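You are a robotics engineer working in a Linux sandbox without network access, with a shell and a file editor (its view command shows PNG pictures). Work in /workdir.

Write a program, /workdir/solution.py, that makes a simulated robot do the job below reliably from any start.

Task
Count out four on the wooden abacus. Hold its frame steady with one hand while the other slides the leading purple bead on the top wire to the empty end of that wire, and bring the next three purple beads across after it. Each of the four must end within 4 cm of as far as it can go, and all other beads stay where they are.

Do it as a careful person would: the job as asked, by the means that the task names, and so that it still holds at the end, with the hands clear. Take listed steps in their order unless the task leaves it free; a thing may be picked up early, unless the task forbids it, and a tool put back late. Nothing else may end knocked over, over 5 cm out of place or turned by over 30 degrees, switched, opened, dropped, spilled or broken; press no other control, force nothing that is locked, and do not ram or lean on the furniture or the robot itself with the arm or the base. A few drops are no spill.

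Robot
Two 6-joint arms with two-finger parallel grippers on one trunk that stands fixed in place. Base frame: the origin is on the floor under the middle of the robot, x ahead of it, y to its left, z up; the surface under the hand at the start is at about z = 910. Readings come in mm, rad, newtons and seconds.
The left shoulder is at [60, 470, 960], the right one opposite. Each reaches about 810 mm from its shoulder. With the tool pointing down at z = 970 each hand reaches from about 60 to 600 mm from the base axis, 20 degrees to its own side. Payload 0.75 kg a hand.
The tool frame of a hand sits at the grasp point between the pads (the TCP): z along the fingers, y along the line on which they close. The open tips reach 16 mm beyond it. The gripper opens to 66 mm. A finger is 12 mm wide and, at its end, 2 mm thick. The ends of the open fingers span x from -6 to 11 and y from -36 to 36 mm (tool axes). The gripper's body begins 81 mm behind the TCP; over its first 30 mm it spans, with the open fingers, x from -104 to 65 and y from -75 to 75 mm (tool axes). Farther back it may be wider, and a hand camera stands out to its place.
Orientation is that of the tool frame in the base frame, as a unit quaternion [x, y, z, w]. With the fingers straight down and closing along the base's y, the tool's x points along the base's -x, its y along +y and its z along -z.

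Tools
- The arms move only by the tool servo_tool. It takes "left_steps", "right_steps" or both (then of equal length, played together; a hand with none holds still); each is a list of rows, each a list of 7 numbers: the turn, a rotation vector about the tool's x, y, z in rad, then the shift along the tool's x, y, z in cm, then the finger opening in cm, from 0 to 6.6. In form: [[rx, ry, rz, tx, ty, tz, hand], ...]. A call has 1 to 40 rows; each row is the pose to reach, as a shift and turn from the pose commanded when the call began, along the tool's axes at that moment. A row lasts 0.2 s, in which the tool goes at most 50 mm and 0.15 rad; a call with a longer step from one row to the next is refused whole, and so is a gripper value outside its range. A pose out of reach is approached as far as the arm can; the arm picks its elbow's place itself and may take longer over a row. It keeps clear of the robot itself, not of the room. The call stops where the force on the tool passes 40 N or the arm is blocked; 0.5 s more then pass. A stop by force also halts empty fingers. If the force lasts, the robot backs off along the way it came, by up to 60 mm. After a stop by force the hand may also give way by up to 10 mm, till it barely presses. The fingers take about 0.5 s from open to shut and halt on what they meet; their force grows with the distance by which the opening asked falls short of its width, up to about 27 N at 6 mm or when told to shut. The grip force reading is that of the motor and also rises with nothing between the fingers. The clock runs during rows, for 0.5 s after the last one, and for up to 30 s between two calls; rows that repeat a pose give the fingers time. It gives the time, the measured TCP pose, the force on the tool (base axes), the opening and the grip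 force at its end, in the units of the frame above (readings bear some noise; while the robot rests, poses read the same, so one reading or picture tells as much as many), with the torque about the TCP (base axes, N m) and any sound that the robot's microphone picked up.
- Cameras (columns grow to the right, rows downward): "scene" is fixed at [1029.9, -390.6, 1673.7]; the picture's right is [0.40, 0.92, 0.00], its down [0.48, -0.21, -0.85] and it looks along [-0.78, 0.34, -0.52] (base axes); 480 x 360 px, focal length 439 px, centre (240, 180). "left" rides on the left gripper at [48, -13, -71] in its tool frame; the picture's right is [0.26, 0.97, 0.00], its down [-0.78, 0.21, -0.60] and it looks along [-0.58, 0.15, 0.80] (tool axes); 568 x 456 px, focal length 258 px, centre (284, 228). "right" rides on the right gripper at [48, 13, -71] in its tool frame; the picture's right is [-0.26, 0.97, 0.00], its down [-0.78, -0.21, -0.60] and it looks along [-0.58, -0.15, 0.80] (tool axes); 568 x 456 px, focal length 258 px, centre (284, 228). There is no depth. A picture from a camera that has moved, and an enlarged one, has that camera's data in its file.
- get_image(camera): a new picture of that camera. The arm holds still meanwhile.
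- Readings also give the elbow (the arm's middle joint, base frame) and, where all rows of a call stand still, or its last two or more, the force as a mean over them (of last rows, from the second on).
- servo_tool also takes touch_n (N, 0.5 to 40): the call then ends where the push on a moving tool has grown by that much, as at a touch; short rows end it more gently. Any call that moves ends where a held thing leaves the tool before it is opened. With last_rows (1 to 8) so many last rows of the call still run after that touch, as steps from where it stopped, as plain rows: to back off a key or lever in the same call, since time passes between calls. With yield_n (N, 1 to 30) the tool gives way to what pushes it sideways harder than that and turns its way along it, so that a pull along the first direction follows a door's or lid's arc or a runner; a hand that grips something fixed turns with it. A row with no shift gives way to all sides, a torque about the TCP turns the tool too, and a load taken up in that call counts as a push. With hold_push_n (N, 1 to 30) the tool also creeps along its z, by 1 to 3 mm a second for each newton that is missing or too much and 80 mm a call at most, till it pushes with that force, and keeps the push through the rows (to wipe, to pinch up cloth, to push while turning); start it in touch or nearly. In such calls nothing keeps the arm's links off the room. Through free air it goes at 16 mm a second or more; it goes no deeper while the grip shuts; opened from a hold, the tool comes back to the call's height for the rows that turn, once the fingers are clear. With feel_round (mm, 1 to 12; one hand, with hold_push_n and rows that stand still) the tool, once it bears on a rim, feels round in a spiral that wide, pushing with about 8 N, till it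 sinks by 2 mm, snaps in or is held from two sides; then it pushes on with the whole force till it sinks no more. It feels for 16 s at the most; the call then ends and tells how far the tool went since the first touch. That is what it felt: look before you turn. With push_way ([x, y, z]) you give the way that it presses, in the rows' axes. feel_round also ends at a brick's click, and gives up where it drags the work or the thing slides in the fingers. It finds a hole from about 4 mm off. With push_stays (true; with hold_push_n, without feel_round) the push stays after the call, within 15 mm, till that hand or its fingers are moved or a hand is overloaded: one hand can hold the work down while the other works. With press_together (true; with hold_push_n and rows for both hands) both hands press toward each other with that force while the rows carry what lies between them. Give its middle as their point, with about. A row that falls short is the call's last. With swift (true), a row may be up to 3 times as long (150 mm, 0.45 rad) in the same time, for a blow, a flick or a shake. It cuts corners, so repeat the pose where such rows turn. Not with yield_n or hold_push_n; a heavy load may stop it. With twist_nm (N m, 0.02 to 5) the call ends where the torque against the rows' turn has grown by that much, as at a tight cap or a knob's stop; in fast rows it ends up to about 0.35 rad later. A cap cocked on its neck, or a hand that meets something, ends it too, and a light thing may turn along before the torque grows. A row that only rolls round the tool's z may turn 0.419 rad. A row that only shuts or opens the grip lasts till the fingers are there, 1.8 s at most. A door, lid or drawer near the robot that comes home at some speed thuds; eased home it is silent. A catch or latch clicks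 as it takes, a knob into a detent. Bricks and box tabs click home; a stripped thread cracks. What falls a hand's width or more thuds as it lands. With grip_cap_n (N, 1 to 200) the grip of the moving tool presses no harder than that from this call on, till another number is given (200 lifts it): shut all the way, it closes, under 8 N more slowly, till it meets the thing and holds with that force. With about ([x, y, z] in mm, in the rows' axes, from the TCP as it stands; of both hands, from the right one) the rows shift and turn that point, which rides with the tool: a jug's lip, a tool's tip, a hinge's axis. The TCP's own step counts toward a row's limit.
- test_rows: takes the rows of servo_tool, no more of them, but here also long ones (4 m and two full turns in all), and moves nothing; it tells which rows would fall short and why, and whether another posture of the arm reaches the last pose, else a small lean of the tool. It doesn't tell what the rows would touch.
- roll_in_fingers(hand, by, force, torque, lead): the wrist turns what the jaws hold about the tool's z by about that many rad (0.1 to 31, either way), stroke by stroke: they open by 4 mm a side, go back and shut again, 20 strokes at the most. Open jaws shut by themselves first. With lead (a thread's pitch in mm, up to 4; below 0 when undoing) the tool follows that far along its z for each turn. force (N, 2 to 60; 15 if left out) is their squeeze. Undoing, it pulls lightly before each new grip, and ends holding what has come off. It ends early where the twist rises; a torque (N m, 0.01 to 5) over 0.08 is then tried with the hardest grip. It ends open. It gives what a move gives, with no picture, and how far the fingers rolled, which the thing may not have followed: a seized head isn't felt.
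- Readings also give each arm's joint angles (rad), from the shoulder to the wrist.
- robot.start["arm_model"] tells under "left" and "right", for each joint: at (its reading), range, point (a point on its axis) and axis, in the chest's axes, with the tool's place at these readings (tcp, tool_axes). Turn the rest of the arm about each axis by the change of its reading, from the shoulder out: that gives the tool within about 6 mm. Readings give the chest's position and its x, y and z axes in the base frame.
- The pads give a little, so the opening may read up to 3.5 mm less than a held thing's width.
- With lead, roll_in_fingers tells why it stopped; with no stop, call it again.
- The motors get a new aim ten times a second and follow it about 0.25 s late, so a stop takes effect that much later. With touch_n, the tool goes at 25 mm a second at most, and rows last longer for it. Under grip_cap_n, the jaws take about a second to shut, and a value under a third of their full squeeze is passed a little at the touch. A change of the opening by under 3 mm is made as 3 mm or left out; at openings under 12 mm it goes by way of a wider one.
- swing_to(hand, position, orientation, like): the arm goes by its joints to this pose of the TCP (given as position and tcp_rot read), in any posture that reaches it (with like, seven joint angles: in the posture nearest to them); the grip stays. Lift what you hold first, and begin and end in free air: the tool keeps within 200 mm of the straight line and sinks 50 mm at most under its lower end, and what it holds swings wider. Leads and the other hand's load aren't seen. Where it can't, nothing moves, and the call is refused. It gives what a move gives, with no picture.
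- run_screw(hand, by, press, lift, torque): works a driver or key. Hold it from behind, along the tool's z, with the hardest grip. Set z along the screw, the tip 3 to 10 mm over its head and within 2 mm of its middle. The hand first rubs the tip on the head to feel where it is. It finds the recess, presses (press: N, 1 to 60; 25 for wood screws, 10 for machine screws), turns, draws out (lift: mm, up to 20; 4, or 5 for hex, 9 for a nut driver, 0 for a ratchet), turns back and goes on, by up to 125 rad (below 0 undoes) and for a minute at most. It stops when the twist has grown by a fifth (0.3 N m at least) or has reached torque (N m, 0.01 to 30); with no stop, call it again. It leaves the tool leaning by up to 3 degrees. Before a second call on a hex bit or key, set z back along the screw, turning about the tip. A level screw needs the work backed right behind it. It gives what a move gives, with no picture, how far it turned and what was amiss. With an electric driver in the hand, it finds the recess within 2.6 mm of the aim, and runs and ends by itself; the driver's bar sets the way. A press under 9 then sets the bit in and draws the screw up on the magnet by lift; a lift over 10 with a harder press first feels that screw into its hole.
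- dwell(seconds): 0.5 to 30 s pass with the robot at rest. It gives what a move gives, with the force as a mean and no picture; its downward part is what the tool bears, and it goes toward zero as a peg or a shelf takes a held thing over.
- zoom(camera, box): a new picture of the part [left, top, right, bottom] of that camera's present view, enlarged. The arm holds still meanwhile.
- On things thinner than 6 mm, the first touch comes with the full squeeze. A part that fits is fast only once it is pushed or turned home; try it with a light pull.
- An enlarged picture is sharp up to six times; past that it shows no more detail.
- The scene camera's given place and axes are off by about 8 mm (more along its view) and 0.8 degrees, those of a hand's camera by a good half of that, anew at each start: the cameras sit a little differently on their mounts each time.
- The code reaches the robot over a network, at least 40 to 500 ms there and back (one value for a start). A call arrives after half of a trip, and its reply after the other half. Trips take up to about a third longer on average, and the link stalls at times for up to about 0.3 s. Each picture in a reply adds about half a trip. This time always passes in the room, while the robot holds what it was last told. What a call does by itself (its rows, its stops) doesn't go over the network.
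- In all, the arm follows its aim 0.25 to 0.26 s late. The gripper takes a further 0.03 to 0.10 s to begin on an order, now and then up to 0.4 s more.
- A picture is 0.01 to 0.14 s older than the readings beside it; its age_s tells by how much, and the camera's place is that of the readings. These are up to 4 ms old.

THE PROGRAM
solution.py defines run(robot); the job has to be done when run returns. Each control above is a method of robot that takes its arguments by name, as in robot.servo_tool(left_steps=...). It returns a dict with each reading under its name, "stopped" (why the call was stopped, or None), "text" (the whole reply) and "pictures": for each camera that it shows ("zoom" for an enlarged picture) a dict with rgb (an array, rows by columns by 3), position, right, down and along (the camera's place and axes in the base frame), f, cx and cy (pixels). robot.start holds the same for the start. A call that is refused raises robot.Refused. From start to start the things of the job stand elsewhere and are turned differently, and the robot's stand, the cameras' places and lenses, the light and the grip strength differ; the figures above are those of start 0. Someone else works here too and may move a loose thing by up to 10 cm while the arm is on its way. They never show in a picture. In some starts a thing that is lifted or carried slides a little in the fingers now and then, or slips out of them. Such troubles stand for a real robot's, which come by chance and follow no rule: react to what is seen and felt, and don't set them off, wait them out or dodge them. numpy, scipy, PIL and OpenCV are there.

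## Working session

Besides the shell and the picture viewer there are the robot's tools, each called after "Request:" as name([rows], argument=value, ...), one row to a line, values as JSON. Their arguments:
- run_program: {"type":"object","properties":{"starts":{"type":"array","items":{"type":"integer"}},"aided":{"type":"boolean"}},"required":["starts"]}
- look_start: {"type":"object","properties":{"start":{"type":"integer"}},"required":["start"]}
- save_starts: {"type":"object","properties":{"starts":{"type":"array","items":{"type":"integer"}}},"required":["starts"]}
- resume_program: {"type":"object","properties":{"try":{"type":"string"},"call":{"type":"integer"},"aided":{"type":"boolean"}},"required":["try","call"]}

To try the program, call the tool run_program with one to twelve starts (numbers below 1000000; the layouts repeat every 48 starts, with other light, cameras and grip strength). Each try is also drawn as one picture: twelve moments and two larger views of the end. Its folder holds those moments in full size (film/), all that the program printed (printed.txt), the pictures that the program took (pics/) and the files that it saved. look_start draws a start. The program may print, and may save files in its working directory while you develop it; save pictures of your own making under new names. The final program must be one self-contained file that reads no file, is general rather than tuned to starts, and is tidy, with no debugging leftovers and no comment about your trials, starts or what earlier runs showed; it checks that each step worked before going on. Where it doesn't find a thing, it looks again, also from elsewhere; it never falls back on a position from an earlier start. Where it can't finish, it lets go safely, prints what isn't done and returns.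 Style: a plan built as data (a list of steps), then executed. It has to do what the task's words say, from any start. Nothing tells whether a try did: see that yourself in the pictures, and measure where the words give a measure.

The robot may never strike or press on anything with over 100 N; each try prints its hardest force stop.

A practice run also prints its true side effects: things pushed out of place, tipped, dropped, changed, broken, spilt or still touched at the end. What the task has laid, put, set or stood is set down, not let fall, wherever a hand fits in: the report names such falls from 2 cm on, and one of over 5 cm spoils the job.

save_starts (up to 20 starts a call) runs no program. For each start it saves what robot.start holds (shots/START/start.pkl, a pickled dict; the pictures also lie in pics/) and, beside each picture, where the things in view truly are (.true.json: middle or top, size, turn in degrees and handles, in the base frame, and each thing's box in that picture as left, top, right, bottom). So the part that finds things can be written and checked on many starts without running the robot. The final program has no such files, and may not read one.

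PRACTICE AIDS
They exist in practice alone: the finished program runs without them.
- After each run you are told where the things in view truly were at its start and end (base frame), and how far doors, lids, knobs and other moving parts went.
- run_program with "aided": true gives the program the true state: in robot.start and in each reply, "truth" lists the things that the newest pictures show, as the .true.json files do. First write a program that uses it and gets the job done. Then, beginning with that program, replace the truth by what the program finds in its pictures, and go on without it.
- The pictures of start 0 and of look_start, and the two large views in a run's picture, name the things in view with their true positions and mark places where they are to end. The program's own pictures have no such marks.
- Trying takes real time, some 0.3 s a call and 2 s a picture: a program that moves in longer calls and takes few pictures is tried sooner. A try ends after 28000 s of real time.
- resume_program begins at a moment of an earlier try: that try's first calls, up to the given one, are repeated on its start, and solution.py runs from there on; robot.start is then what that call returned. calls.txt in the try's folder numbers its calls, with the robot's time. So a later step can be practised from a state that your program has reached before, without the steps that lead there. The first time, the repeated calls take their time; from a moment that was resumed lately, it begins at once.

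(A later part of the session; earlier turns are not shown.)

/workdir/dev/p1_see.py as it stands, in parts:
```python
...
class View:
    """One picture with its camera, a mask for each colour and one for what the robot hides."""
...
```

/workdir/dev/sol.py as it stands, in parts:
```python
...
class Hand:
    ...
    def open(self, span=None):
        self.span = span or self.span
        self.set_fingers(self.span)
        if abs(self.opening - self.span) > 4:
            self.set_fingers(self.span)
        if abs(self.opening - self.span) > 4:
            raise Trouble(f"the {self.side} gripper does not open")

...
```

Request:
run_program(starts=[250,251,252,253,255,256,258,260,261,262], aided=false)

```text
start 250: the program ran to its end; ended at 218 s after 80 calls; force stops 0; side effects: none; picture: runs/013_start250/film.png
truly, at the start (base frame, mm): abacus middle [472.0, 73.0, 1035.0], turned -79.0 degrees; purple bead ten middle [479.0, 40.0, 1139.0], slid to 0.0 (shut 0.0, open 116.0); purple bead nine middle [475.0, 60.0, 1139.0], slid to 0.0 (shut 0.0, open 116.0); purple bead eight middle [471.0, 80.0, 1139.0], slid to 0.0 (shut 0.0, open 116.0); purple bead seven middle [466.0, 100.0, 1139.0], slid to 0.0 (shut 0.0, open 116.0); purple bead one middle [442.0, 221.0, 1139.0], slid to 0.0 (shut 0.0, open 116.0); blue bead one middle [442.0, 221.0, 1094.0], slid to 0.0 (shut 0.0, open 116.0); green bead one middle [442.0, 221.0, 1049.0], slid to 0.0 (shut 0.0, open 116.0); purple bead two middle [446.0, 201.0, 1139.0], slid to 0.0 (shut 0.0, open 116.0); blue bead two middle [446.0, 201.0, 1094.0], slid to 0.0 (shut 0.0, open 116.0); green bead two middle [446.0, 201.0, 1049.0], slid to 0.0 (shut 0.0, open 116.0); yellow bead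 one middle [442.0, 221.0, 1004.0], slid to 0.0 (shut 0.0, open 116.0); purple bead three middle [450.0, 181.0, 1139.0], slid to 0.0 (shut 0.0, open 116.0); blue bead three middle [450.0, 181.0, 1094.0], slid to 0.0 (shut 0.0, open 116.0); yellow bead two middle [446.0, 201.0, 1004.0], slid to 0.0 (shut 0.0, open 116.0); green bead three middle [450.0, 181.0, 1049.0], slid to 0.0 (shut 0.0, open 116.0)
truly, at the end (base frame, mm): abacus middle [472.0, 73.0, 1035.0], turned -79.0 degrees; purple bead ten middle [500.0, -67.0, 1139.0], slid to 109.6 (shut 0.0, open 116.0); purple bead nine middle [496.0, -48.0, 1139.0], slid to 110.1 (shut 0.0, open 116.0); purple bead eight middle [492.0, -26.0, 1139.0], slid to 108.9 (shut 0.0, open 116.0); purple bead seven middle [488.0, -6.0, 1139.0], slid to 108.9 (shut 0.0, open 116.0); purple bead one middle [442.0, 221.0, 1139.0], slid to 0.0 (shut 0.0, open 116.0); blue bead one middle [442.0, 221.0, 1094.0], slid to 0.0 (shut 0.0, open 116.0); purple bead two middle [446.0, 201.0, 1139.0], slid to 0.0 (shut 0.0, open 116.0); blue bead two middle [446.0, 201.0, 1094.0], slid to 0.0 (shut 0.0, open 116.0); green bead one middle [442.0, 221.0, 1049.0], slid to 0.0 (shut 0.0, open 116.0); purple bead three middle [450.0, 181.0, 1139.0], slid to 0.0 (shut 0.0, open 116.0); blue bead ten middle [479.0, 40.0, 1094.0], slid to 0.0 (shut 0.0, open 116.0); blue bead three middle [450.0, 181.0, 1094.0], slid to 0.0 (shut 0.0, open 116.0); green bead two middle [446.0, 201.0, 1049.0], slid to 0.0 (shut 0.0, open 116.0); purple bead four middle [454.0, 161.0, 1139.0], slid to 0.0 (shut 0.0, open 116.0); blue bead nine middle [475.0, 60.0, 1094.0], slid to 0.0 (shut 0.0, open 116.0)
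truly, parts that move: purple bead ten slides from 0 (shut) to 116 (open) mm: 0 at the start, 0 to 109.6 on the way, 109.6 at the end; purple bead nine slides from 0 (shut) to 116 (open) mm: 0 at the start, 0 to 110.1 on the way, 110.1 at the end; purple bead eight slides from 0 (shut) to 116 (open) mm: 0 at the start, 0 to 109 on the way, 108.9 at the end; purple bead seven slides from 0 (shut) to 116 (open) mm: 0 at the start, 0 to 108.9 on the way, 108.9 at the end; purple bead one slides from 0 (shut) to 116 (open) mm: 0 at the start, 0 to 0 on the way, 0 at the end; blue bead one slides from 0 (shut) to 116 (open) mm: 0 at the start, 0 to 0 on the way, 0 at the end; green bead one slides from 0 (shut) to 116 (open) mm: 0 at the start, 0 to 0 on the way, 0 at the end; purple bead two slides from 0 (shut) to 116 (open) mm: 0 at the start, 0 to 0 on the way, 0 at the end
Done: four purple beads are at the empty end.

start 251: the program ran to its end; ended at 243 s after 88 calls; force stops 0; side effects: none; picture: runs/013_start251/film.png
truly, at the start (base frame, mm): abacus middle [492.0, 54.0, 1035.0], turned 87.0 degrees; purple bead ten middle [494.0, 87.0, 1139.0], slid to 0.0 (shut 0.0, open 116.0); purple bead nine middle [493.0, 67.0, 1139.0], slid to 0.0 (shut 0.0, open 116.0); purple bead eight middle [492.0, 47.0, 1139.0], slid to 0.0 (shut 0.0, open 116.0); purple bead seven middle [491.0, 26.0, 1139.0], slid to 0.0 (shut 0.0, open 116.0); purple bead one middle [485.0, -97.0, 1139.0], slid to 0.0 (shut 0.0, open 116.0); blue bead one middle [485.0, -97.0, 1094.0], slid to 0.0 (shut 0.0, open 116.0); green bead one middle [485.0, -97.0, 1049.0], slid to 0.0 (shut 0.0, open 116.0); blue bead ten middle [494.0, 87.0, 1094.0], slid to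 0.0 (shut 0.0, open 116.0); purple bead two middle [486.0, -76.0, 1139.0], slid to 0.0 (shut 0.0, open 116.0); blue bead two middle [486.0, -76.0, 1094.0], slid to 0.0 (shut 0.0, open 116.0); green bead ten middle [494.0, 87.0, 1049.0], slid to 0.0 (shut 0.0, open 116.0); yellow bead one middle [485.0, -97.0, 1004.0], slid to 0.0 (shut 0.0, open 116.0); green bead two middle [486.0, -76.0, 1049.0], slid to 0.0 (shut 0.0, open 116.0); blue bead nine middle [493.0, 67.0, 1094.0], slid to 0.0 (shut 0.0, open 116.0)
truly, at the end (base frame, mm): abacus middle [487.0, 55.0, 1035.0], turned 88.0 degrees; purple bead ten middle [493.0, 200.0, 1139.0], slid to 112.3 (shut 0.0, open 116.0); purple bead nine middle [492.0, 180.0, 1139.0], slid to 112.8 (shut 0.0, open 116.0); purple bead eight middle [491.0, 160.0, 1139.0], slid to 112.4 (shut 0.0, open 116.0); purple bead seven middle [490.0, 137.0, 1139.0], slid to 110.6 (shut 0.0, open 116.0); purple bead six middle [485.0, 6.0, 1139.0], slid to 0.0 (shut 0.0, open 116.0); purple bead five middle [485.0, -14.0, 1139.0], slid to 0.0 (shut 0.0, open 116.0); purple bead four middle [484.0, -35.0, 1139.0], slid to 0.0 (shut 0.0, open 116.0); purple bead one middle [482.0, -96.0, 1139.0], slid to 0.0 (shut 0.0, open 116.0); blue bead eight middle [487.0, 47.0, 1094.0], slid to 0.0 (shut 0.0, open 116.0); blue bead nine middle [488.0, 68.0, 1094.0], slid to 0.0 (shut 0.0, open 116.0); blue bead seven middle [486.0, 27.0, 1094.0], slid to 0.0 (shut 0.0, open 116.0); blue bead ten middle [488.0, 88.0, 1094.0], slid to 0.0 (shut 0.0, open 116.0); blue bead six middle [485.0, 6.0, 1094.0], slid to 0.0 (shut 0.0, open 116.0); blue bead one middle [482.0, -96.0, 1094.0], slid to 0.0 (shut 0.0, open 116.0); purple bead three middle [483.0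, -55.0, 1139.0], slid to 0.0 (shut 0.0, open 116.0)
truly, parts that move: purple bead ten slides from 0 (shut) to 116 (open) mm: 0 at the start, 0 to 112.3 on the way, 112.3 at the end; purple bead nine slides from 0 (shut) to 116 (open) mm: 0 at the start, 0 to 112.8 on the way, 112.8 at the end; purple bead eight slides from 0 (shut) to 116 (open) mm: 0 at the start, 0 to 112.6 on the way, 112.4 at the end; purple bead seven slides from 0 (shut) to 116 (open) mm: 0 at the start, 0 to 110.6 on the way, 110.6 at the end; purple bead one slides from 0 (shut) to 116 (open) mm: 0 at the start, 0 to 0 on the way, 0 at the end; blue bead one slides from 0 (shut) to 116 (open) mm: 0 at the start, 0 to 0 on the way, 0 at the end; green bead one slides from 0 (shut) to 116 (open) mm: 0 at the start, 0 to 0 on the way, 0 at the end; blue bead ten slides from 0 (shut) to 116 (open) mm: 0 at the start, 0 to 0 on the way, 0 at the end
Done: four purple beads are at the empty end.

start 252: the program ran to its end; ended at 211 s after 83 calls; force stops 0; side effects: none; picture: runs/013_start252/film.png
truly, at the start (base frame, mm): abacus middle [438.0, -1.0, 1035.0], turned 90.0 degrees; purple bead ten middle [438.0, 32.0, 1139.0], slid to 0.0 (shut 0.0, open 116.0); purple bead nine middle [438.0, 12.0, 1139.0], slid to 0.0 (shut 0.0, open 116.0); purple bead eight middle [438.0, -9.0, 1139.0], slid to 0.0 (shut 0.0, open 116.0); purple bead seven middle [438.0, -29.0, 1139.0], slid to 0.0 (shut 0.0, open 116.0); purple bead one middle [437.0, -152.0, 1139.0], slid to 0.0 (shut 0.0, open 116.0); blue bead one middle [437.0, -152.0, 1094.0], slid to 0.0 (shut 0.0, open 116.0); green bead one middle [437.0, -152.0, 1049.0], slid to 0.0 (shut 0.0, open 116.0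); purple bead two middle [437.0, -131.0, 1139.0], slid to 0.0 (shut 0.0, open 116.0); blue bead two middle [437.0, -131.0, 1094.0], slid to 0.0 (shut 0.0, open 116.0); yellow bead one middle [437.0, -152.0, 1004.0], slid to 0.0 (shut 0.0, open 116.0); green bead two middle [437.0, -131.0, 1049.0], slid to 0.0 (shut 0.0, open 116.0); purple bead three middle [437.0, -111.0, 1139.0], slid to 0.0 (shut 0.0, open 116.0); blue bead three middle [437.0, -111.0, 1094.0], slid to 0.0 (shut 0.0, open 116.0); yellow bead two middle [437.0, -131.0, 1004.0], slid to 0.0 (shut 0.0, open 116.0); red bead one middle [437.0, -152.0, 959.0], slid to 0.0 (shut 0.0, open 116.0)
truly, at the end (base frame, mm): abacus middle [439.0, -1.0, 1035.0], turned 89.0 degrees; purple bead ten middle [441.0, 142.0, 1139.0], slid to 109.6 (shut 0.0, open 116.0); purple bead nine middle [441.0, 121.0, 1139.0], slid to 109.7 (shut 0.0, open 116.0); purple bead eight middle [440.0, 101.0, 1139.0], slid to 110.1 (shut 0.0, open 116.0); purple bead seven middle [440.0, 79.0, 1139.0], slid to 108.6 (shut 0.0, open 116.0); purple bead one middle [437.0, -152.0, 1139.0], slid to 0.0 (shut 0.0, open 116.0); blue bead one middle [437.0, -152.0, 1094.0], slid to 0.0 (shut 0.0, open 116.0); purple bead two middle [437.0, -132.0, 1139.0], slid to 0.0 (shut 0.0, open 116.0); blue bead two middle [437.0, -132.0, 1094.0], slid to 0.0 (shut 0.0, open 116.0); green bead one middle [437.0, -152.0, 1049.0], slid to 0.0 (shut 0.0, open 116.0); purple bead three middle [438.0, -111.0, 1139.0], slid to 0.0 (shut 0.0, open 116.0); blue bead three middle [438.0, -111.0, 1094.0], slid to 0.0 (shut 0.0, open 116.0); green bead two middle [437.0, -132.0, 1049.0], slid to 0.0 (shut 0.0, open 116.0); purple bead four middle [438.0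, -91.0, 1139.0], slid to 0.0 (shut 0.0, open 116.0); yellow bead one middle [437.0, -152.0, 1004.0], slid to 0.0 (shut 0.0, open 116.0); green bead three middle [438.0, -111.0, 1049.0], slid to 0.0 (shut 0.0, open 116.0)
truly, parts that move: purple bead ten slides from 0 (shut) to 116 (open) mm: 0 at the start, 0 to 109.6 on the way, 109.6 at the end; purple bead nine slides from 0 (shut) to 116 (open) mm: 0 at the start, 0 to 109.7 on the way, 109.7 at the end; purple bead eight slides from 0 (shut) to 116 (open) mm: 0 at the start, 0 to 110.1 on the way, 110.1 at the end; purple bead seven slides from 0 (shut) to 116 (open) mm: 0 at the start, 0 to 108.6 on the way, 108.6 at the end; purple bead one slides from 0 (shut) to 116 (open) mm: 0 at the start, 0 to 0 on the way, 0 at the end; blue bead one slides from 0 (shut) to 116 (open) mm: 0 at the start, 0 to 0 on the way, 0 at the end; green bead one slides from 0 (shut) to 116 (open) mm: 0 at the start, 0 to 0 on the way, 0 at the end; purple bead two slides from 0 (shut) to 116 (open) mm: 0 at the start, 0 to 0 on the way, 0 at the end
Done: four purple beads are at the empty end.

start 253: the program ran to its end; ended at 481 s after 184 calls; force stops 0; side effects: none; picture: runs/013_start253/film.png
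truly, at the start (base frame, mm): abacus middle [419.0, 79.0, 1035.0], turned -67.0 degrees; purple bead ten middle [432.0, 48.0, 1139.0], slid to 0.0 (shut 0.0, open 116.0); purple bead nine middle [424.0, 67.0, 1139.0], slid to 0.0 (shut 0.0, open 116.0); purple bead eight middle [416.0, 86.0, 1139.0], slid to 0.0 (shut 0.0, open 116.0); purple bead seven middle [408.0, 105.0, 1139.0], slid to 0.0 (shut 0.0, open 116.0); purple bead one middle [360.0, 218.0, 1139.0], slid to 0.0 (shut 0.0, open 116.0); blue bead one middle [360.0, 218.0, 1094.0], slid to 0.0 (shut 0.0, open 116.0); purple bead two middle [368.0, 199.0, 1139.0], slid to 0.0 (shut 0.0, open 116.0); green bead one middle [360.0, 218.0, 1049.0], slid to 0.0 (shut 0.0, open 116.0); blue bead two middle [368.0, 199.0, 1094.0], slid to 0.0 (shut 0.0, open 116.0); green bead two middle [368.0, 199.0, 1049.0], slid to 0.0 (shut 0.0, open 116.0); purple bead three middle [376.0, 180.0, 1139.0], slid to 0.0 (shut 0.0, open 116.0); yellow bead one middle [360.0, 218.0, 1004.0], slid to 0.0 (shut 0.0, open 116.0); blue bead three middle [376.0, 180.0, 1094.0], slid to 0.0 (shut 0.0, open 116.0); yellow bead two middle [368.0, 199.0, 1004.0], slid to 0.0 (shut 0.0, open 116.0); green bead three middle [376.0, 180.0, 1049.0], slid to 0.0 (shut 0.0, open 116.0)
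truly, at the end (base frame, mm): abacus middle [418.0, 79.0, 1035.0], turned -66.0 degrees; purple bead ten middle [475.0, -52.0, 1139.0], slid to 109.8 (shut 0.0, open 116.0); purple bead nine middle [467.0, -33.0, 1139.0], slid to 109.5 (shut 0.0, open 116.0); purple bead eight middle [458.0, -14.0, 1139.0], slid to 109.5 (shut 0.0, open 116.0); purple bead seven middle [450.0, 6.0, 1139.0], slid to 107.9 (shut 0.0, open 116.0); purple bead six middle [398.0, 124.0, 1139.0], slid to 0.0 (shut 0.0, open 116.0); blue bead ten middle [431.0, 48.0, 1094.0], slid to 0.0 (shut 0.0, open 116.0); blue bead nine middle [423.0, 67.0, 1094.0], slid to 0.0 (shut 0.0, open 116.0); purple bead one middle [357.0, 217.0, 1139.0], slid to 0.0 (shut 0.0, open 116.0); blue bead eight middle [415.0, 86.0, 1094.0], slid to 0.0 (shut 0.0, open 116.0); purple bead five middle [390.0, 142.0, 1139.0], slid to 0.0 (shut 0.0, open 116.0); blue bead seven middle [406.0, 105.0, 1094.0], slid to 0.0 (shut 0.0, open 116.0); blue bead six middle [398.0, 124.0, 1094.0], slid to 0.0 (shut 0.0, open 116.0); purple bead four middle [382.0, 161.0, 1139.0], slid to 0.0 (shut 0.0, open 116.0); blue bead one middle [357.0, 217.0, 1094.0], slid to 0.0 (shut 0.0, open 116.0); purple bead two middle [366.0, 199.0, 1139.0], slid to 0.0 (shut 0.0, open 116.0)
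truly, parts that move: purple bead ten slides from 0 (shut) to 116 (open) mm: 0 at the start, 0 to 109.8 on the way, 109.8 at the end; purple bead nine slides from 0 (shut) to 116 (open) mm: 0 at the start, 0 to 109.5 on the way, 109.5 at the end; purple bead eight slides from 0 (shut) to 116 (open) mm: 0 at the start, 0 to 109.5 on the way, 109.5 at the end; purple bead seven slides from 0 (shut) to 116 (open) mm: 0 at the start, 0 to 108 on the way, 107.9 at the end; purple bead one slides from 0 (shut) to 116 (open) mm: 0 at the start, 0 to 0 on the way, 0 at the end; blue bead one slides from 0 (shut) to 116 (open) mm: 0 at the start, 0 to 0 on the way, 0 at the end; purple bead two slides from 0 (shut) to 116 (open) mm: 0 at the start, 0 to 0 on the way, 0 at the end; green bead one slides from 0 (shut) to 116 (open) mm: 0 at the start, 0 to 0 on the way, 0 at the end
Could not slide the third purple bead across: the abacus is not where the right hand expects it.
Could not slide the third purple bead across: the abacus is not where the right hand expects it.
Could not slide the third purple bead across: the abacus is not where the right hand expects it.
Done: four purple beads are at the empty end.

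start 255: the program ran to its end; ended at 214 s after 82 calls; force stops 0; side effects: none; picture: runs/013_start255/film.png
truly, at the start (base frame, mm): abacus middle [449.0, 52.0, 1035.0], turned -91.0 degrees; purple bead ten middle [448.0, 19.0, 1139.0], slid to 0.0 (shut 0.0, open 116.0); purple bead nine middle [449.0, 39.0, 1139.0], slid to 0.0 (shut 0.0, open 116.0); purple bead eight middle [449.0, 59.0, 1139.0], slid to 0.0 (shut 0.0, open 116.0); purple bead seven middle [449.0, 80.0, 1139.0], slid to 0.0 (shut 0.0, open 116.0); purple bead one middle [451.0, 203.0, 1139.0], slid to 0.0 (shut 0.0, open 116.0); blue bead one middle [451.0, 203.0, 1094.0], slid to 0.0 (shut 0.0, open 116.0); purple bead two middle [451.0, 182.0, 1139.0], slid to 0.0 (shut 0.0, open 116.0); green bead one middle [451.0, 203.0, 1049.0], slid to 0.0 (shut 0.0, open 116.0); blue bead two middle [451.0, 182.0, 1094.0], slid to 0.0 (shut 0.0, open 116.0); green bead two middle [451.0, 182.0, 1049.0], slid to 0.0 (shut 0.0, open 116.0); purple bead three middle [451.0, 162.0, 1139.0], slid to 0.0 (shut 0.0, open 116.0); yellow bead one middle [451.0, 203.0, 1004.0], slid to 0.0 (shut 0.0, open 116.0); blue bead three middle [451.0, 162.0, 1094.0], slid to 0.0 (shut 0.0, open 116.0); yellow bead two middle [451.0, 182.0, 1004.0], slid to 0.0 (shut 0.0, open 116.0); green bead three middle [451.0, 162.0, 1049.0], slid to 0.0 (shut 0.0, open 116.0)
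truly, at the end (base frame, mm): abacus middle [448.0, 52.0, 1035.0], turned -91.0 degrees; purple bead ten middle [447.0, -91.0, 1139.0], slid to 110.3 (shut 0.0, open 116.0); purple bead nine middle [447.0, -69.0, 1139.0], slid to 108.0 (shut 0.0, open 116.0); purple bead eight middle [447.0, -49.0, 1139.0], slid to 108.4 (shut 0.0, open 116.0); purple bead seven middle [447.0, -28.0, 1139.0], slid to 108.7 (shut 0.0, open 116.0); purple bead one middle [450.0, 203.0, 1139.0], slid to 0.0 (shut 0.0, open 116.0); blue bead one middle [450.0, 203.0, 1094.0], slid to 0.0 (shut 0.0, open 116.0); purple bead two middle [450.0, 183.0, 1139.0], slid to 0.0 (shut 0.0, open 116.0); blue bead two middle [450.0, 183.0, 1094.0], slid to 0.0 (shut 0.0, open 116.0); green bead one middle [450.0, 203.0, 1049.0], slid to 0.0 (shut 0.0, open 116.0); purple bead three middle [450.0, 162.0, 1139.0], slid to 0.0 (shut 0.0, open 116.0); blue bead three middle [450.0, 162.0, 1094.0], slid to 0.0 (shut 0.0, open 116.0); green bead two middle [450.0, 183.0, 1049.0], slid to 0.0 (shut 0.0, open 116.0); blue bead ten middle [448.0, 19.0, 1094.0], slid to 0.0 (shut 0.0, open 116.0); purple bead four middle [449.0, 142.0, 1139.0], slid to 0.0 (shut 0.0, open 116.0); yellow bead one middle [450.0, 203.0, 1004.0], slid to 0.0 (shut 0.0, open 116.0)
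truly, parts that move: purple bead ten slides from 0 (shut) to 116 (open) mm: 0 at the start, 0 to 110.3 on the way, 110.3 at the end; purple bead nine slides from 0 (shut) to 116 (open) mm: 0 at the start, 0 to 108 on the way, 108 at the end; purple bead eight slides from 0 (shut) to 116 (open) mm: 0 at the start, 0 to 108.4 on the way, 108.4 at the end; purple bead seven slides from 0 (shut) to 116 (open) mm: 0 at the start, 0 to 108.8 on the way, 108.7 at the end; purple bead one slides from 0 (shut) to 116 (open) mm: 0 at the start, 0 to 0 on the way, 0 at the end; blue bead one slides from 0 (shut) to 116 (open) mm: 0 at the start, 0 to 0 on the way, 0 at the end; purple bead two slides from 0 (shut) to 116 (open) mm: 0 at the start, 0 to 0 on the way, 0 at the end; green bead one slides from 0 (shut) to 116 (open) mm: 0 at the start, 0 to 0 on the way, 0 at the end
Done: four purple beads are at the empty end.

start 256: the program ran to its end; ended at 238 s after 84 calls; force stops 0; side effects: none; picture: runs/013_start256/film.png
truly, at the start (base frame, mm): abacus middle [481.0, 101.0, 1035.0], turned -92.0 degrees; purple bead ten middle [480.0, 68.0, 1139.0], slid to 0.0 (shut 0.0, open 116.0); purple bead nine middle [480.0, 88.0, 1139.0], slid to 0.0 (shut 0.0, open 116.0); purple bead eight middle [481.0, 108.0, 1139.0], slid to 0.0 (shut 0.0, open 116.0); purple bead seven middle [482.0, 129.0, 1139.0], slid to 0.0 (shut 0.0, open 116.0); purple bead one middle [488.0, 252.0, 1139.0], slid to 0.0 (shut 0.0, open 116.0); blue bead one middle [488.0, 252.0, 1094.0], slid to 0.0 (shut 0.0, open 116.0); purple bead two middle [487.0, 231.0, 1139.0], slid to 0.0 (shut 0.0, open 116.0); green bead one middle [488.0, 252.0, 1049.0], slid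 to 0.0 (shut 0.0, open 116.0); blue bead two middle [487.0, 231.0, 1094.0], slid to 0.0 (shut 0.0, open 116.0); purple bead three middle [486.0, 211.0, 1139.0], slid to 0.0 (shut 0.0, open 116.0); green bead two middle [487.0, 231.0, 1049.0], slid to 0.0 (shut 0.0, open 116.0); blue bead three middle [486.0, 211.0, 1094.0], slid to 0.0 (shut 0.0, open 116.0); yellow bead one middle [488.0, 252.0, 1004.0], slid to 0.0 (shut 0.0, open 116.0); purple bead four middle [485.0, 190.0, 1139.0], slid to 0.0 (shut 0.0, open 116.0); green bead three middle [486.0, 211.0, 1049.0], slid to 0.0 (shut 0.0, open 116.0)
truly, at the end (base frame, mm): abacus middle [481.0, 101.0, 1035.0], turned -92.0 degrees; purple bead ten middle [475.0, -41.0, 1139.0], slid to 109.2 (shut 0.0, open 116.0); purple bead nine middle [476.0, -21.0, 1139.0], slid to 109.7 (shut 0.0, open 116.0); purple bead eight middle [477.0, -1.0, 1139.0], slid to 109.4 (shut 0.0, open 116.0); purple bead seven middle [478.0, 21.0, 1139.0], slid to 108.7 (shut 0.0, open 116.0); blue bead ten middle [480.0, 68.0, 1094.0], slid to 0.0 (shut 0.0, open 116.0); blue bead nine middle [481.0, 88.0, 1094.0], slid to 0.0 (shut 0.0, open 116.0); blue bead eight middle [482.0, 109.0, 1094.0], slid to 0.0 (shut 0.0, open 116.0); purple bead six middle [483.0, 150.0, 1139.0], slid to 0.0 (shut 0.0, open 116.0); blue bead seven middle [482.0, 129.0, 1094.0], slid to 0.0 (shut 0.0, open 116.0); green bead ten middle [480.0, 68.0, 1049.0], slid to 0.0 (shut 0.0, open 116.0); green bead nine middle [481.0, 88.0, 1049.0], slid to 0.0 (shut 0.0, open 116.0); purple bead five middle [484.0, 170.0, 1139.0], slid to 0.0 (shut 0.0, open 116.0); blue bead six middle [483.0, 150.0, 1094.0], slid to 0.0 (shut 0.0, open 116.0); green bead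 eight middle [482.0, 109.0, 1049.0], slid to 0.0 (shut 0.0, open 116.0); purple bead four middle [485.0, 191.0, 1139.0], slid to 0.0 (shut 0.0, open 116.0)
truly, parts that move: purple bead ten slides from 0 (shut) to 116 (open) mm: 0 at the start, 0 to 109.2 on the way, 109.2 at the end; purple bead nine slides from 0 (shut) to 116 (open) mm: 0 at the start, 0 to 109.7 on the way, 109.7 at the end; purple bead eight slides from 0 (shut) to 116 (open) mm: 0 at the start, 0 to 109.4 on the way, 109.4 at the end; purple bead seven slides from 0 (shut) to 116 (open) mm: 0 at the start, 0 to 108.7 on the way, 108.7 at the end; purple bead one slides from 0 (shut) to 116 (open) mm: 0 at the start, 0 to 0 on the way, 0 at the end; blue bead one slides from 0 (shut) to 116 (open) mm: 0 at the start, 0 to 0 on the way, 0 at the end; purple bead two slides from 0 (shut) to 116 (open) mm: 0 at the start, 0 to 0 on the way, 0 at the end; green bead one slides from 0 (shut) to 116 (open) mm: 0 at the start, 0 to 0 on the way, 0 at the end
Done: four purple beads are at the empty end.

start 258: the program ran to its end; ended at 219 s after 80 calls; force stops 0; side effects: none; picture: runs/013_start258/film.png
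truly, at the start (base frame, mm): abacus middle [451.0, 33.0, 1035.0], turned 104.0 degrees; purple bead ten middle [443.0, 65.0, 1139.0], slid to 0.0 (shut 0.0, open 116.0); purple bead nine middle [448.0, 46.0, 1139.0], slid to 0.0 (shut 0.0, open 116.0); purple bead eight middle [453.0, 26.0, 1139.0], slid to 0.0 (shut 0.0, open 116.0); purple bead seven middle [458.0, 6.0, 1139.0], slid to 0.0 (shut 0.0, open 116.0); purple bead one middle [488.0, -113.0, 1139.0], slid to 0.0 (shut 0.0, open 116.0); blue bead one middle [488.0, -113.0, 1094.0], slid to 0.0 (shut 0.0, open 116.0); green bead one middle [488.0, -113.0, 1049.0], slid to 0.0 (shut 0.0, open 116.0); purple bead two middle [483.0, -94.0, 1139.0], slid to 0.0 (shut 0.0, open 116.0); juice glass middle [650.0, 570.0, 953.0], turned 90.0 degrees; blue bead two middle [483.0, -94.0, 1094.0], slid to 0.0 (shut 0.0, open 116.0); mild coffee capsule middle [610.0, 650.0, 923.0], turned -110.0 degrees; yellow bead one middle [488.0, -113.0, 1004.0], slid to 0.0 (shut 0.0, open 116.0); green bead two middle [483.0, -94.0, 1049.0], slid to 0.0 (shut 0.0, open 116.0); blue bead ten middle [443.0, 65.0, 1094.0], slid to 0.0 (shut 0.0, open 116.0); purple bead three middle [478.0, -74.0, 1139.0], slid to 0.0 (shut 0.0, open 116.0)
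truly, at the end (base frame, mm): abacus middle [448.0, 34.0, 1035.0], turned 105.0 degrees; purple bead ten middle [412.0, 173.0, 1139.0], slid to 110.8 (shut 0.0, open 116.0); purple bead nine middle [417.0, 154.0, 1139.0], slid to 111.3 (shut 0.0, open 116.0); purple bead eight middle [422.0, 135.0, 1139.0], slid to 111.8 (shut 0.0, open 116.0); purple bead seven middle [427.0, 115.0, 1139.0], slid to 112.3 (shut 0.0, open 116.0); purple bead one middle [486.0, -112.0, 1139.0], slid to 0.0 (shut 0.0, open 116.0); blue bead one middle [486.0, -112.0, 1094.0], slid to 0.0 (shut 0.0, open 116.0); green bead one middle [486.0, -112.0, 1049.0], slid to 0.0 (shut 0.0, open 116.0); purple bead two middle [481.0, -93.0, 1139.0], slid to 0.0 (shut 0.0, open 116.0); blue bead two middle [481.0, -93.0, 1094.0], slid to 0.0 (shut 0.0, open 116.0); green bead two middle [481.0, -93.0, 1049.0], slid to 0.0 (shut 0.0, open 116.0); purple bead three middle [476.0, -73.0, 1139.0], slid to 0.0 (shut 0.0, open 116.0); yellow bead one middle [486.0, -112.0, 1004.0], slid to 0.0 (shut 0.0, open 116.0); blue bead three middle [476.0, -73.0, 1094.0], slid to 0.0 (shut 0.0, open 116.0); green bead three middle [476.0, -73.0, 1049.0], slid to 0.0 (shut 0.0, open 116.0); yellow bead two middle [481.0, -93.0, 1004.0], slid to 0.0 (shut 0.0, open 116.0)
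truly, parts that move: purple bead ten slides from 0 (shut) to 116 (open) mm: 0 at the start, 0 to 110.8 on the way, 110.8 at the end; purple bead nine slides from 0 (shut) to 116 (open) mm: 0 at the start, 0 to 111.3 on the way, 111.3 at the end; purple bead eight slides from 0 (shut) to 116 (open) mm: 0 at the start, 0 to 111.8 on the way, 111.8 at the end; purple bead seven slides from 0 (shut) to 116 (open) mm: 0 at the start, 0 to 112.3 on the way, 112.3 at the end; purple bead one slides from 0 (shut) to 116 (open) mm: 0 at the start, 0 to 0 on the way, 0 at the end; blue bead one slides from 0 (shut) to 116 (open) mm: 0 at the start, 0 to 0 on the way, 0 at the end; green bead one slides from 0 (shut) to 116 (open) mm: 0 at the start, 0 to 0 on the way, 0 at the end; purple bead two slides from 0 (shut) to 116 (open) mm: 0 at the start, 0 to 0 on the way, 0 at the end
Done: four purple beads are at the empty end.

start 260: the program ran to its end; ended at 216 s after 88 calls; force stops 0; side effects: none; picture: runs/013_start260/film.png
truly, at the start (base frame, mm): abacus middle [451.0, 84.0, 1035.0], turned -97.0 degrees; purple bead ten middle [447.0, 51.0, 1139.0], slid to 0.0 (shut 0.0, open 116.0); purple bead nine middle [449.0, 71.0, 1139.0], slid to 0.0 (shut 0.0, open 116.0); purple bead eight middle [452.0, 91.0, 1139.0], slid to 0.0 (shut 0.0, open 116.0); purple bead seven middle [455.0, 112.0, 1139.0], slid to 0.0 (shut 0.0, open 116.0); purple bead one middle [470.0, 234.0, 1139.0], slid to 0.0 (shut 0.0, open 116.0); blue bead one middle [470.0, 234.0, 1094.0], slid to 0.0 (shut 0.0, open 116.0); purple bead two middle [468.0, 213.0, 1139.0], slid to 0.0 (shut 0.0, open 116.0); green bead one middle [470.0, 234.0, 1049.0],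 slid to 0.0 (shut 0.0, open 116.0); blue bead two middle [468.0, 213.0, 1094.0], slid to 0.0 (shut 0.0, open 116.0); purple bead three middle [465.0, 193.0, 1139.0], slid to 0.0 (shut 0.0, open 116.0); green bead two middle [468.0, 213.0, 1049.0], slid to 0.0 (shut 0.0, open 116.0); blue bead three middle [465.0, 193.0, 1094.0], slid to 0.0 (shut 0.0, open 116.0); yellow bead one middle [470.0, 234.0, 1004.0], slid to 0.0 (shut 0.0, open 116.0); purple bead four middle [462.0, 173.0, 1139.0], slid to 0.0 (shut 0.0, open 116.0); green bead three middle [465.0, 193.0, 1049.0], slid to 0.0 (shut 0.0, open 116.0)
truly, at the end (base frame, mm): abacus middle [452.0, 84.0, 1035.0], turned -97.0 degrees; purple bead ten middle [433.0, -60.0, 1139.0], slid to 111.8 (shut 0.0, open 116.0); purple bead nine middle [436.0, -40.0, 1139.0], slid to 112.3 (shut 0.0, open 116.0); purple bead eight middle [439.0, -19.0, 1139.0], slid to 111.6 (shut 0.0, open 116.0); purple bead seven middle [441.0, 1.0, 1139.0], slid to 111.4 (shut 0.0, open 116.0); purple bead one middle [471.0, 234.0, 1139.0], slid to 0.0 (shut 0.0, open 116.0); blue bead one middle [471.0, 234.0, 1094.0], slid to 0.0 (shut 0.0, open 116.0); purple bead two middle [469.0, 213.0, 1139.0], slid to 0.0 (shut 0.0, open 116.0); blue bead two middle [469.0, 213.0, 1094.0], slid to 0.0 (shut 0.0, open 116.0); green bead one middle [471.0, 234.0, 1049.0], slid to 0.0 (shut 0.0, open 116.0); purple bead three middle [466.0, 193.0, 1139.0], slid to 0.0 (shut 0.0, open 116.0); blue bead three middle [466.0, 193.0, 1094.0], slid to 0.0 (shut 0.0, open 116.0); green bead two middle [469.0, 213.0, 1049.0], slid to 0.0 (shut 0.0, open 116.0); purple bead four middle [463.0, 173.0, 1139.0], slid to 0.0 (shut 0.0, open 116.0); blue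 bead ten middle [448.0, 51.0, 1094.0], slid to 0.0 (shut 0.0, open 116.0); yellow bead one middle [471.0, 234.0, 1004.0], slid to 0.0 (shut 0.0, open 116.0)
truly, parts that move: purple bead ten slides from 0 (shut) to 116 (open) mm: 0 at the start, 0 to 111.8 on the way, 111.8 at the end; purple bead nine slides from 0 (shut) to 116 (open) mm: 0 at the start, 0 to 112.3 on the way, 112.3 at the end; purple bead eight slides from 0 (shut) to 116 (open) mm: 0 at the start, 0 to 111.6 on the way, 111.6 at the end; purple bead seven slides from 0 (shut) to 116 (open) mm: 0 at the start, 0 to 111.4 on the way, 111.4 at the end; purple bead one slides from 0 (shut) to 116 (open) mm: 0 at the start, 0 to 0 on the way, 0 at the end; blue bead one slides from 0 (shut) to 116 (open) mm: 0 at the start, 0 to 0 on the way, 0 at the end; purple bead two slides from 0 (shut) to 116 (open) mm: 0 at the start, 0 to 0 on the way, 0 at the end; green bead one slides from 0 (shut) to 116 (open) mm: 0 at the start, 0 to 0 on the way, 0 at the end
Done: four purple beads are at the empty end.

start 261: the program ran to its end; ended at 228 s after 88 calls; force stops 0; side effects: none; picture: runs/013_start261/film.png
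truly, at the start (base frame, mm): abacus middle [434.0, -80.0, 1035.0], turned 75.0 degrees; purple bead ten middle [443.0, -48.0, 1139.0], slid to 0.0 (shut 0.0, open 116.0); purple bead nine middle [437.0, -67.0, 1139.0], slid to 0.0 (shut 0.0, open 116.0); purple bead eight middle [432.0, -87.0, 1139.0], slid to 0.0 (shut 0.0, open 116.0); purple bead seven middle [427.0, -107.0, 1139.0], slid to 0.0 (shut 0.0, open 116.0); purple bead one middle [395.0, -226.0, 1139.0], slid to 0.0 (shut 0.0, open 116.0); blue bead one middle [395.0, -226.0, 1094.0], slid to 0.0 (shut 0.0, open 116.0); purple bead two middle [401.0, -206.0, 1139.0], slid to 0.0 (shut 0.0, open 116.0); green bead one middle [395.0, -226.0, 1049.0], slid to 0.0 (shut 0.0, open 116.0); blue bead two middle [401.0, -206.0, 1094.0], slid to 0.0 (shut 0.0, open 116.0); green bead two middle [401.0, -206.0, 1049.0], slid to 0.0 (shut 0.0, open 116.0); purple bead three middle [406.0, -186.0, 1139.0], slid to 0.0 (shut 0.0, open 116.0); yellow bead one middle [395.0, -226.0, 1004.0], slid to 0.0 (shut 0.0, open 116.0); blue bead three middle [406.0, -186.0, 1094.0], slid to 0.0 (shut 0.0, open 116.0); yellow bead two middle [401.0, -206.0, 1004.0], slid to 0.0 (shut 0.0, open 116.0); green bead three middle [406.0, -186.0, 1049.0], slid to 0.0 (shut 0.0, open 116.0)
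truly, at the end (base frame, mm): abacus middle [433.0, -79.0, 1035.0], turned 75.0 degrees; purple bead ten middle [469.0, 59.0, 1139.0], slid to 109.3 (shut 0.0, open 116.0); purple bead nine middle [464.0, 38.0, 1139.0], slid to 108.7 (shut 0.0, open 116.0); purple bead eight middle [459.0, 19.0, 1139.0], slid to 109.0 (shut 0.0, open 116.0); purple bead seven middle [454.0, -1.0, 1139.0], slid to 109.0 (shut 0.0, open 116.0); purple bead four middle [411.0, -166.0, 1139.0], slid to 0.0 (shut 0.0, open 116.0); purple bead five middle [416.0, -146.0, 1139.0], slid to 0.0 (shut 0.0, open 116.0); purple bead three middle [406.0, -186.0, 1139.0], slid to 0.0 (shut 0.0, open 116.0); purple bead six middle [421.0, -126.0, 1139.0], slid to 0.0 (shut 0.0, open 116.0); purple bead two middle [401.0, -206.0, 1139.0], slid to 0.0 (shut 0.0, open 116.0); blue bead four middle [411.0, -166.0, 1094.0], slid to 0.0 (shut 0.0, open 116.0); blue bead five middle [416.0, -146.0, 1094.0], slid to 0.0 (shut 0.0, open 116.0); blue bead three middle [406.0, -186.0, 1094.0], slid to 0.0 (shut 0.0, open 116.0); purple bead one middle [396.0, -226.0, 1139.0], slid to 0.0 (shut 0.0, open 116.0); blue bead six middle [421.0, -126.0, 1094.0], slid to 0.0 (shut 0.0, open 116.0); blue bead two middle [401.0, -206.0, 1094.0], slid to 0.0 (shut 0.0, open 116.0)
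truly, parts that move: purple bead ten slides from 0 (shut) to 116 (open) mm: 0 at the start, 0 to 109.6 on the way, 109.3 at the end; purple bead nine slides from 0 (shut) to 116 (open) mm: 0 at the start, 0 to 108.7 on the way, 108.7 at the end; purple bead eight slides from 0 (shut) to 116 (open) mm: 0 at the start, 0 to 109 on the way, 109 at the end; purple bead seven slides from 0 (shut) to 116 (open) mm: 0 at the start, 0 to 109 on the way, 109 at the end; purple bead one slides from 0 (shut) to 116 (open) mm: 0 at the start, 0 to 0 on the way, 0 at the end; blue bead one slides from 0 (shut) to 116 (open) mm: 0 at the start, 0 to 0 on the way, 0 at the end; purple bead two slides from 0 (shut) to 116 (open) mm: 0 at the start, 0 to 0 on the way, 0 at the end; green bead one slides from 0 (shut) to 116 (open) mm: 0 at the start, 0 to 0 on the way, 0 at the end
Done: four purple beads are at the empty end.

start 262: the program ran to its end; ended at 198 s after 77 calls; force stops 0; side effects: none; picture: runs/013_start262/film.png
truly, at the start (base frame, mm): abacus middle [448.0, -35.0, 1035.0], turned 87.0 degrees; purple bead ten middle [450.0, -2.0, 1139.0], slid to 0.0 (shut 0.0, open 116.0); purple bead nine middle [449.0, -22.0, 1139.0], slid to 0.0 (shut 0.0, open 116.0); purple bead eight middle [448.0, -42.0, 1139.0], slid to 0.0 (shut 0.0, open 116.0); purple bead seven middle [446.0, -63.0, 1139.0], slid to 0.0 (shut 0.0, open 116.0); purple bead one middle [439.0, -186.0, 1139.0], slid to 0.0 (shut 0.0, open 116.0); blue bead one middle [439.0, -186.0, 1094.0], slid to 0.0 (shut 0.0, open 116.0); green bead one middle [439.0, -186.0, 1049.0], slid to 0.0 (shut 0.0, open 116.0); purple bead two middle [440.0, -165.0, 1139.0], slid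 to 0.0 (shut 0.0, open 116.0); blue bead two middle [440.0, -165.0, 1094.0], slid to 0.0 (shut 0.0, open 116.0); yellow bead one middle [439.0, -186.0, 1004.0], slid to 0.0 (shut 0.0, open 116.0); green bead two middle [440.0, -165.0, 1049.0], slid to 0.0 (shut 0.0, open 116.0); purple bead three middle [442.0, -145.0, 1139.0], slid to 0.0 (shut 0.0, open 116.0); blue bead three middle [442.0, -145.0, 1094.0], slid to 0.0 (shut 0.0, open 116.0); yellow bead two middle [440.0, -165.0, 1004.0], slid to 0.0 (shut 0.0, open 116.0); green bead three middle [442.0, -145.0, 1049.0], slid to 0.0 (shut 0.0, open 116.0)
truly, at the end (base frame, mm): abacus middle [447.0, -35.0, 1035.0], turned 87.0 degrees; purple bead ten middle [454.0, 111.0, 1139.0], slid to 113.1 (shut 0.0, open 116.0); purple bead nine middle [453.0, 90.0, 1139.0], slid to 111.7 (shut 0.0, open 116.0); purple bead eight middle [452.0, 70.0, 1139.0], slid to 112.2 (shut 0.0, open 116.0); purple bead seven middle [451.0, 49.0, 1139.0], slid to 111.9 (shut 0.0, open 116.0); purple bead one middle [440.0, -186.0, 1139.0], slid to 0.0 (shut 0.0, open 116.0); blue bead one middle [440.0, -186.0, 1094.0], slid to 0.0 (shut 0.0, open 116.0); purple bead two middle [441.0, -165.0, 1139.0], slid to 0.0 (shut 0.0, open 116.0); blue bead two middle [441.0, -165.0, 1094.0], slid to 0.0 (shut 0.0, open 116.0); green bead one middle [440.0, -186.0, 1049.0], slid to 0.0 (shut 0.0, open 116.0); purple bead three middle [442.0, -145.0, 1139.0], slid to 0.0 (shut 0.0, open 116.0); blue bead ten middle [449.0, -1.0, 1094.0], slid to 0.0 (shut 0.0, open 116.0); blue bead three middle [442.0, -145.0, 1094.0], slid to 0.0 (shut 0.0, open 116.0); green bead two middle [441.0, -165.0, 1049.0], slid to 0.0 (shut 0.0, open 116.0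); purple bead four middle [443.0, -124.0, 1139.0], slid to 0.0 (shut 0.0, open 116.0); blue bead nine middle [448.0, -22.0, 1094.0], slid to 0.0 (shut 0.0, open 116.0)
truly, parts that move: purple bead ten slides from 0 (shut) to 116 (open) mm: 0 at the start, 0 to 113.1 on the way, 113.1 at the end; purple bead nine slides from 0 (shut) to 116 (open) mm: 0 at the start, 0 to 111.7 on the way, 111.7 at the end; purple bead eight slides from 0 (shut) to 116 (open) mm: 0 at the start, 0 to 112.2 on the way, 112.2 at the end; purple bead seven slides from 0 (shut) to 116 (open) mm: 0 at the start, 0 to 111.9 on the way, 111.9 at the end; purple bead one slides from 0 (shut) to 116 (open) mm: 0 at the start, 0 to 0 on the way, 0 at the end; blue bead one slides from 0 (shut) to 116 (open) mm: 0 at the start, 0 to 0 on the way, 0 at the end; green bead one slides from 0 (shut) to 116 (open) mm: 0 at the start, 0 to 0 on the way, 0 at the end; purple bead two slides from 0 (shut) to 116 (open) mm: 0 at the start, 0 to 0 on the way, 0 at the end
Done: four purple beads are at the empty end.
```

```bash
cd /workdir/runs/013_start253; ls; cat calls.txt | cut -c1-150 | sed -n 1,100p; ls pics | grep png | tr '\n' ' '
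```

```text
calls.txt
film
film.png
pics
printed.txt
solution.py
1 0.9 s get_image
2 2.9 s zoom
3 7.0 s servo_tool
4 13.3 s servo_tool
5 13.5 s zoom
6 15.4 s get_image
7 20.9 s servo_tool
8 21.1 s get_image
9 24.5 s servo_tool
10 24.8 s zoom
11 26.5 s get_image
12 30.0 s servo_tool
13 30.2 s zoom
14 32.0 s get_image
15 35.3 s servo_tool
16 39.3 s servo_tool
17 41.8 s servo_tool
18 48.1 s servo_tool
19 48.3 s get_image
20 53.4 s servo_tool
21 53.6 s get_image
22 57.0 s servo_tool
23 57.1 s get_image
24 60.4 s servo_tool
25 63.3 s servo_tool
26 66.8 s servo_tool
27 73.7 s servo_tool
28 75.8 s servo_tool
29 78.7 s servo_tool
30 81.2 s servo_tool
31 83.3 s servo_tool
32 83.5 s get_image
33 87.9 s servo_tool
34 88.1 s get_image
35 91.3 s servo_tool
36 93.4 s servo_tool
37 96.3 s servo_tool
38 98.4 s servo_tool
39 102.5 s servo_tool
40 109.4 s servo_tool
41 111.5 s servo_tool
42 114.6 s servo_tool
43 117.1 s servo_tool
44 119.2 s servo_tool
45 119.3 s get_image
46 124.0 s servo_tool
47 124.2 s get_image
48 127.4 s servo_tool
49 129.7 s servo_tool
50 132.6 s servo_tool
51 134.7 s servo_tool
52 136.8 s servo_tool
53 138.9 s servo_tool
54 142.4 s servo_tool
55 149.3 s servo_tool
56 151.4 s servo_tool
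57 154.3 s servo_tool
58 156.8 s servo_tool
59 159.1 s servo_tool
60 159.3 s get_image
61 162.9 s servo_tool
62 169.3 s servo_tool
63 172.2 s servo_tool
64 175.1 s servo_tool
65 178.8 s servo_tool
66 185.2 s servo_tool
67 185.5 s get_image
68 187.0 s zoom
69 190.8 s servo_tool
70 196.9 s servo_tool
71 197.2 s zoom
72 199.0 s get_image
73 204.4 s servo_tool
74 204.6 s get_image
75 208.0 s servo_tool
76 208.2 s zoom
77 210.1 s get_image
78 213.6 s servo_tool
79 213.8 s zoom
80 215.8 s get_image
81 219.1 s servo_tool
82 221.1 s servo_tool
83 223.2 s servo_tool
84 227.3 s servo_tool
85 228.6 s servo_tool
86 235.1 s servo_tool
87 235.2 s get_image
88 240.2 s servo_tool
89 240.4 s get_image
90 244.7 s servo_tool
91 244.9 s get_image
92 247.6 s servo_tool
93 247.7 s get_image
94 250.4 s servo_tool
95 250.6 s get_image
96 254.2 s servo_tool
97 260.6 s servo_tool
98 263.7 s servo_tool
99 266.6 s servo_tool
100 270.4 s servo_tool
000_left.png 000_right.png 000_scene.png 001_scene.png 002_zoom.png 007_zoom.png 008_left.png 011_left.png 013_zoom.png 014_left.png 017_zoom.png 018_left.png 026_right.png 029_right.png 031_right.png 044_right.png 047_right.png 062_right.png 065_right.png 081_right.png 091_scene.png 092_zoom.png 096_zoom.png 097_left.png 099_left.png 102_zoom.png 103_left.png 105_zoom.png 106_left.png 115_right.png 117_right.png 119_right.png 122_right.png 124_right.png 133_scene.png 134_zoom.png 137_zoom.png 138_left.png 141_left.png 143_zoom.png 144_left.png 146_zoom.png 147_left.png 153_right.png 155_right.png 158_right.png 160_right.png 162_right.png 170_scene.png 171_zoom.png 174_zoom.png 175_left.png 178_left.png 180_zoom.png 181_left.png 183_zoom.png 184_left.png 190_right.png 192_right.png 194_right.png 196_right.png 198_right.png 200_right.png 214_right.png 216_right.png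 218_right.png 222_right.png 223_zoom.png 
```

View /workdir/runs/013_start253/film.png

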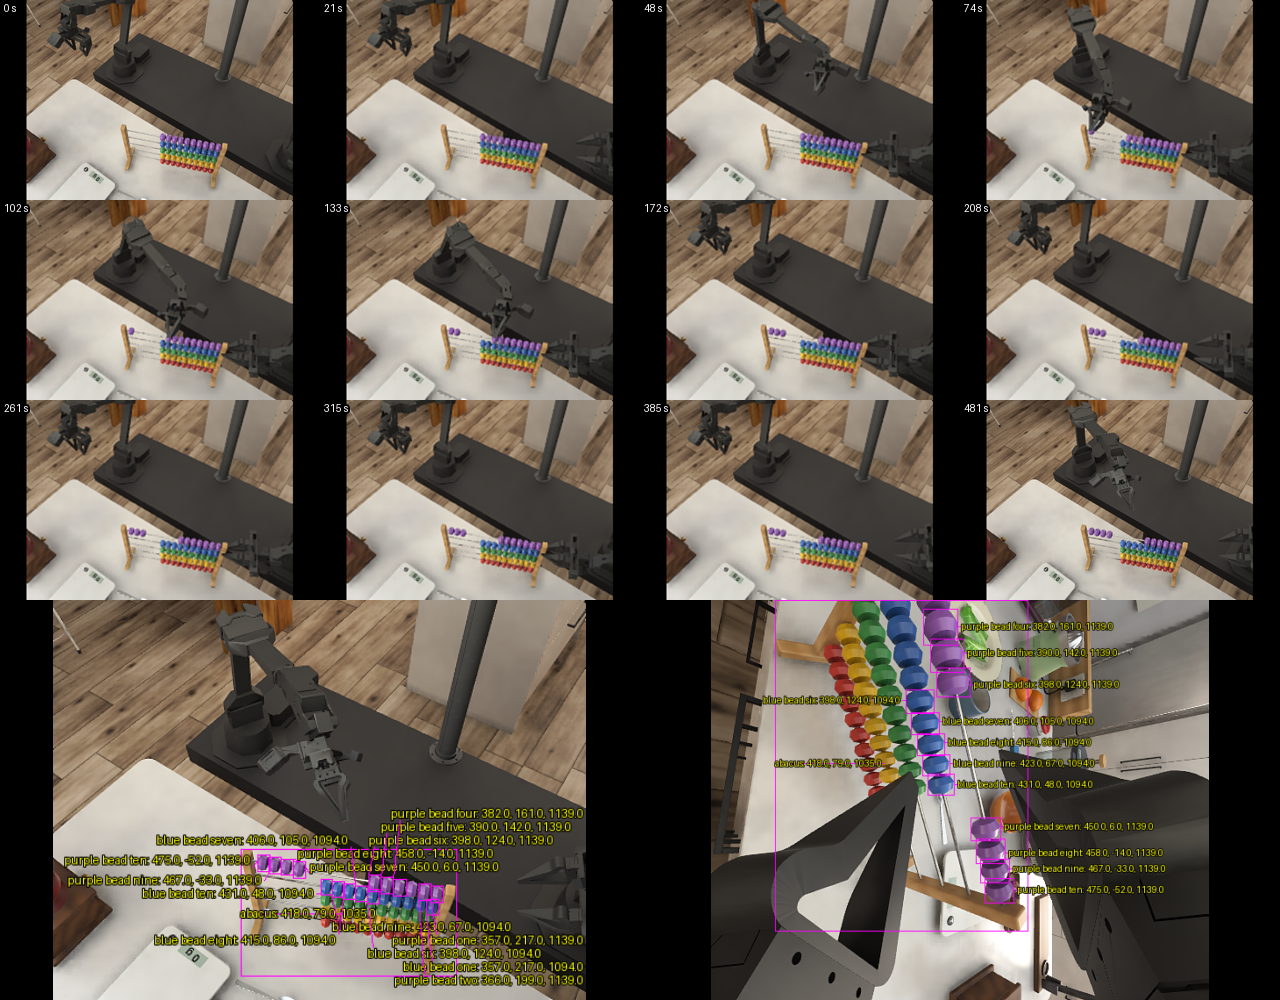

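```bash
cd /workdir/dev; cat > masks.py <<'EOF'
import sys, json, numpy as np, cv2
from PIL import Image
import importlib
S = importlib.import_module("final")
def load(p):
    j = json.load(open(p[:-4] + ".json")); j["rgb"] = np.array(Image.open(p).convert("RGB")); return j
COL = np.array([[170,60,220],[40,90,255],[30,200,60],[255,230,0],[255,30,30],[190,140,80]], np.uint8)
if __name__ == "__main__":
    tiles = []
    for p in sys.argv[1:]:
        pic = load(p); v = S.View(pic); m = np.zeros_like(pic["rgb"])
        for k in range(6): m[v.masks[k] > 0] = COL[k]
        tiles.append(np.vstack([cv2.resize(pic["rgb"], (426, 342)), cv2.resize(m, (426, 342), interpolation=cv2.INTER_NEAREST)]))
    Image.fromarray(np.hstack(tiles)).save("/tmp/a.png")
EOF
P=../runs/013_start253/pics; cat $P/081_right.json; python masks.py $P/065_right.png $P/081_right.png $P/124_right.png $P/162_right.png
```

```text
{"position": [367.0, -111.1, 1137.0], "right": [-0.1869, 0.2066, -0.9604], "down": [-0.8143, 0.5144, 0.2691], "along": [0.5496, 0.8323, 0.0721], "f": 257.6, "cx": 284.0, "cy": 228.0, "age_s": 0.092}
```

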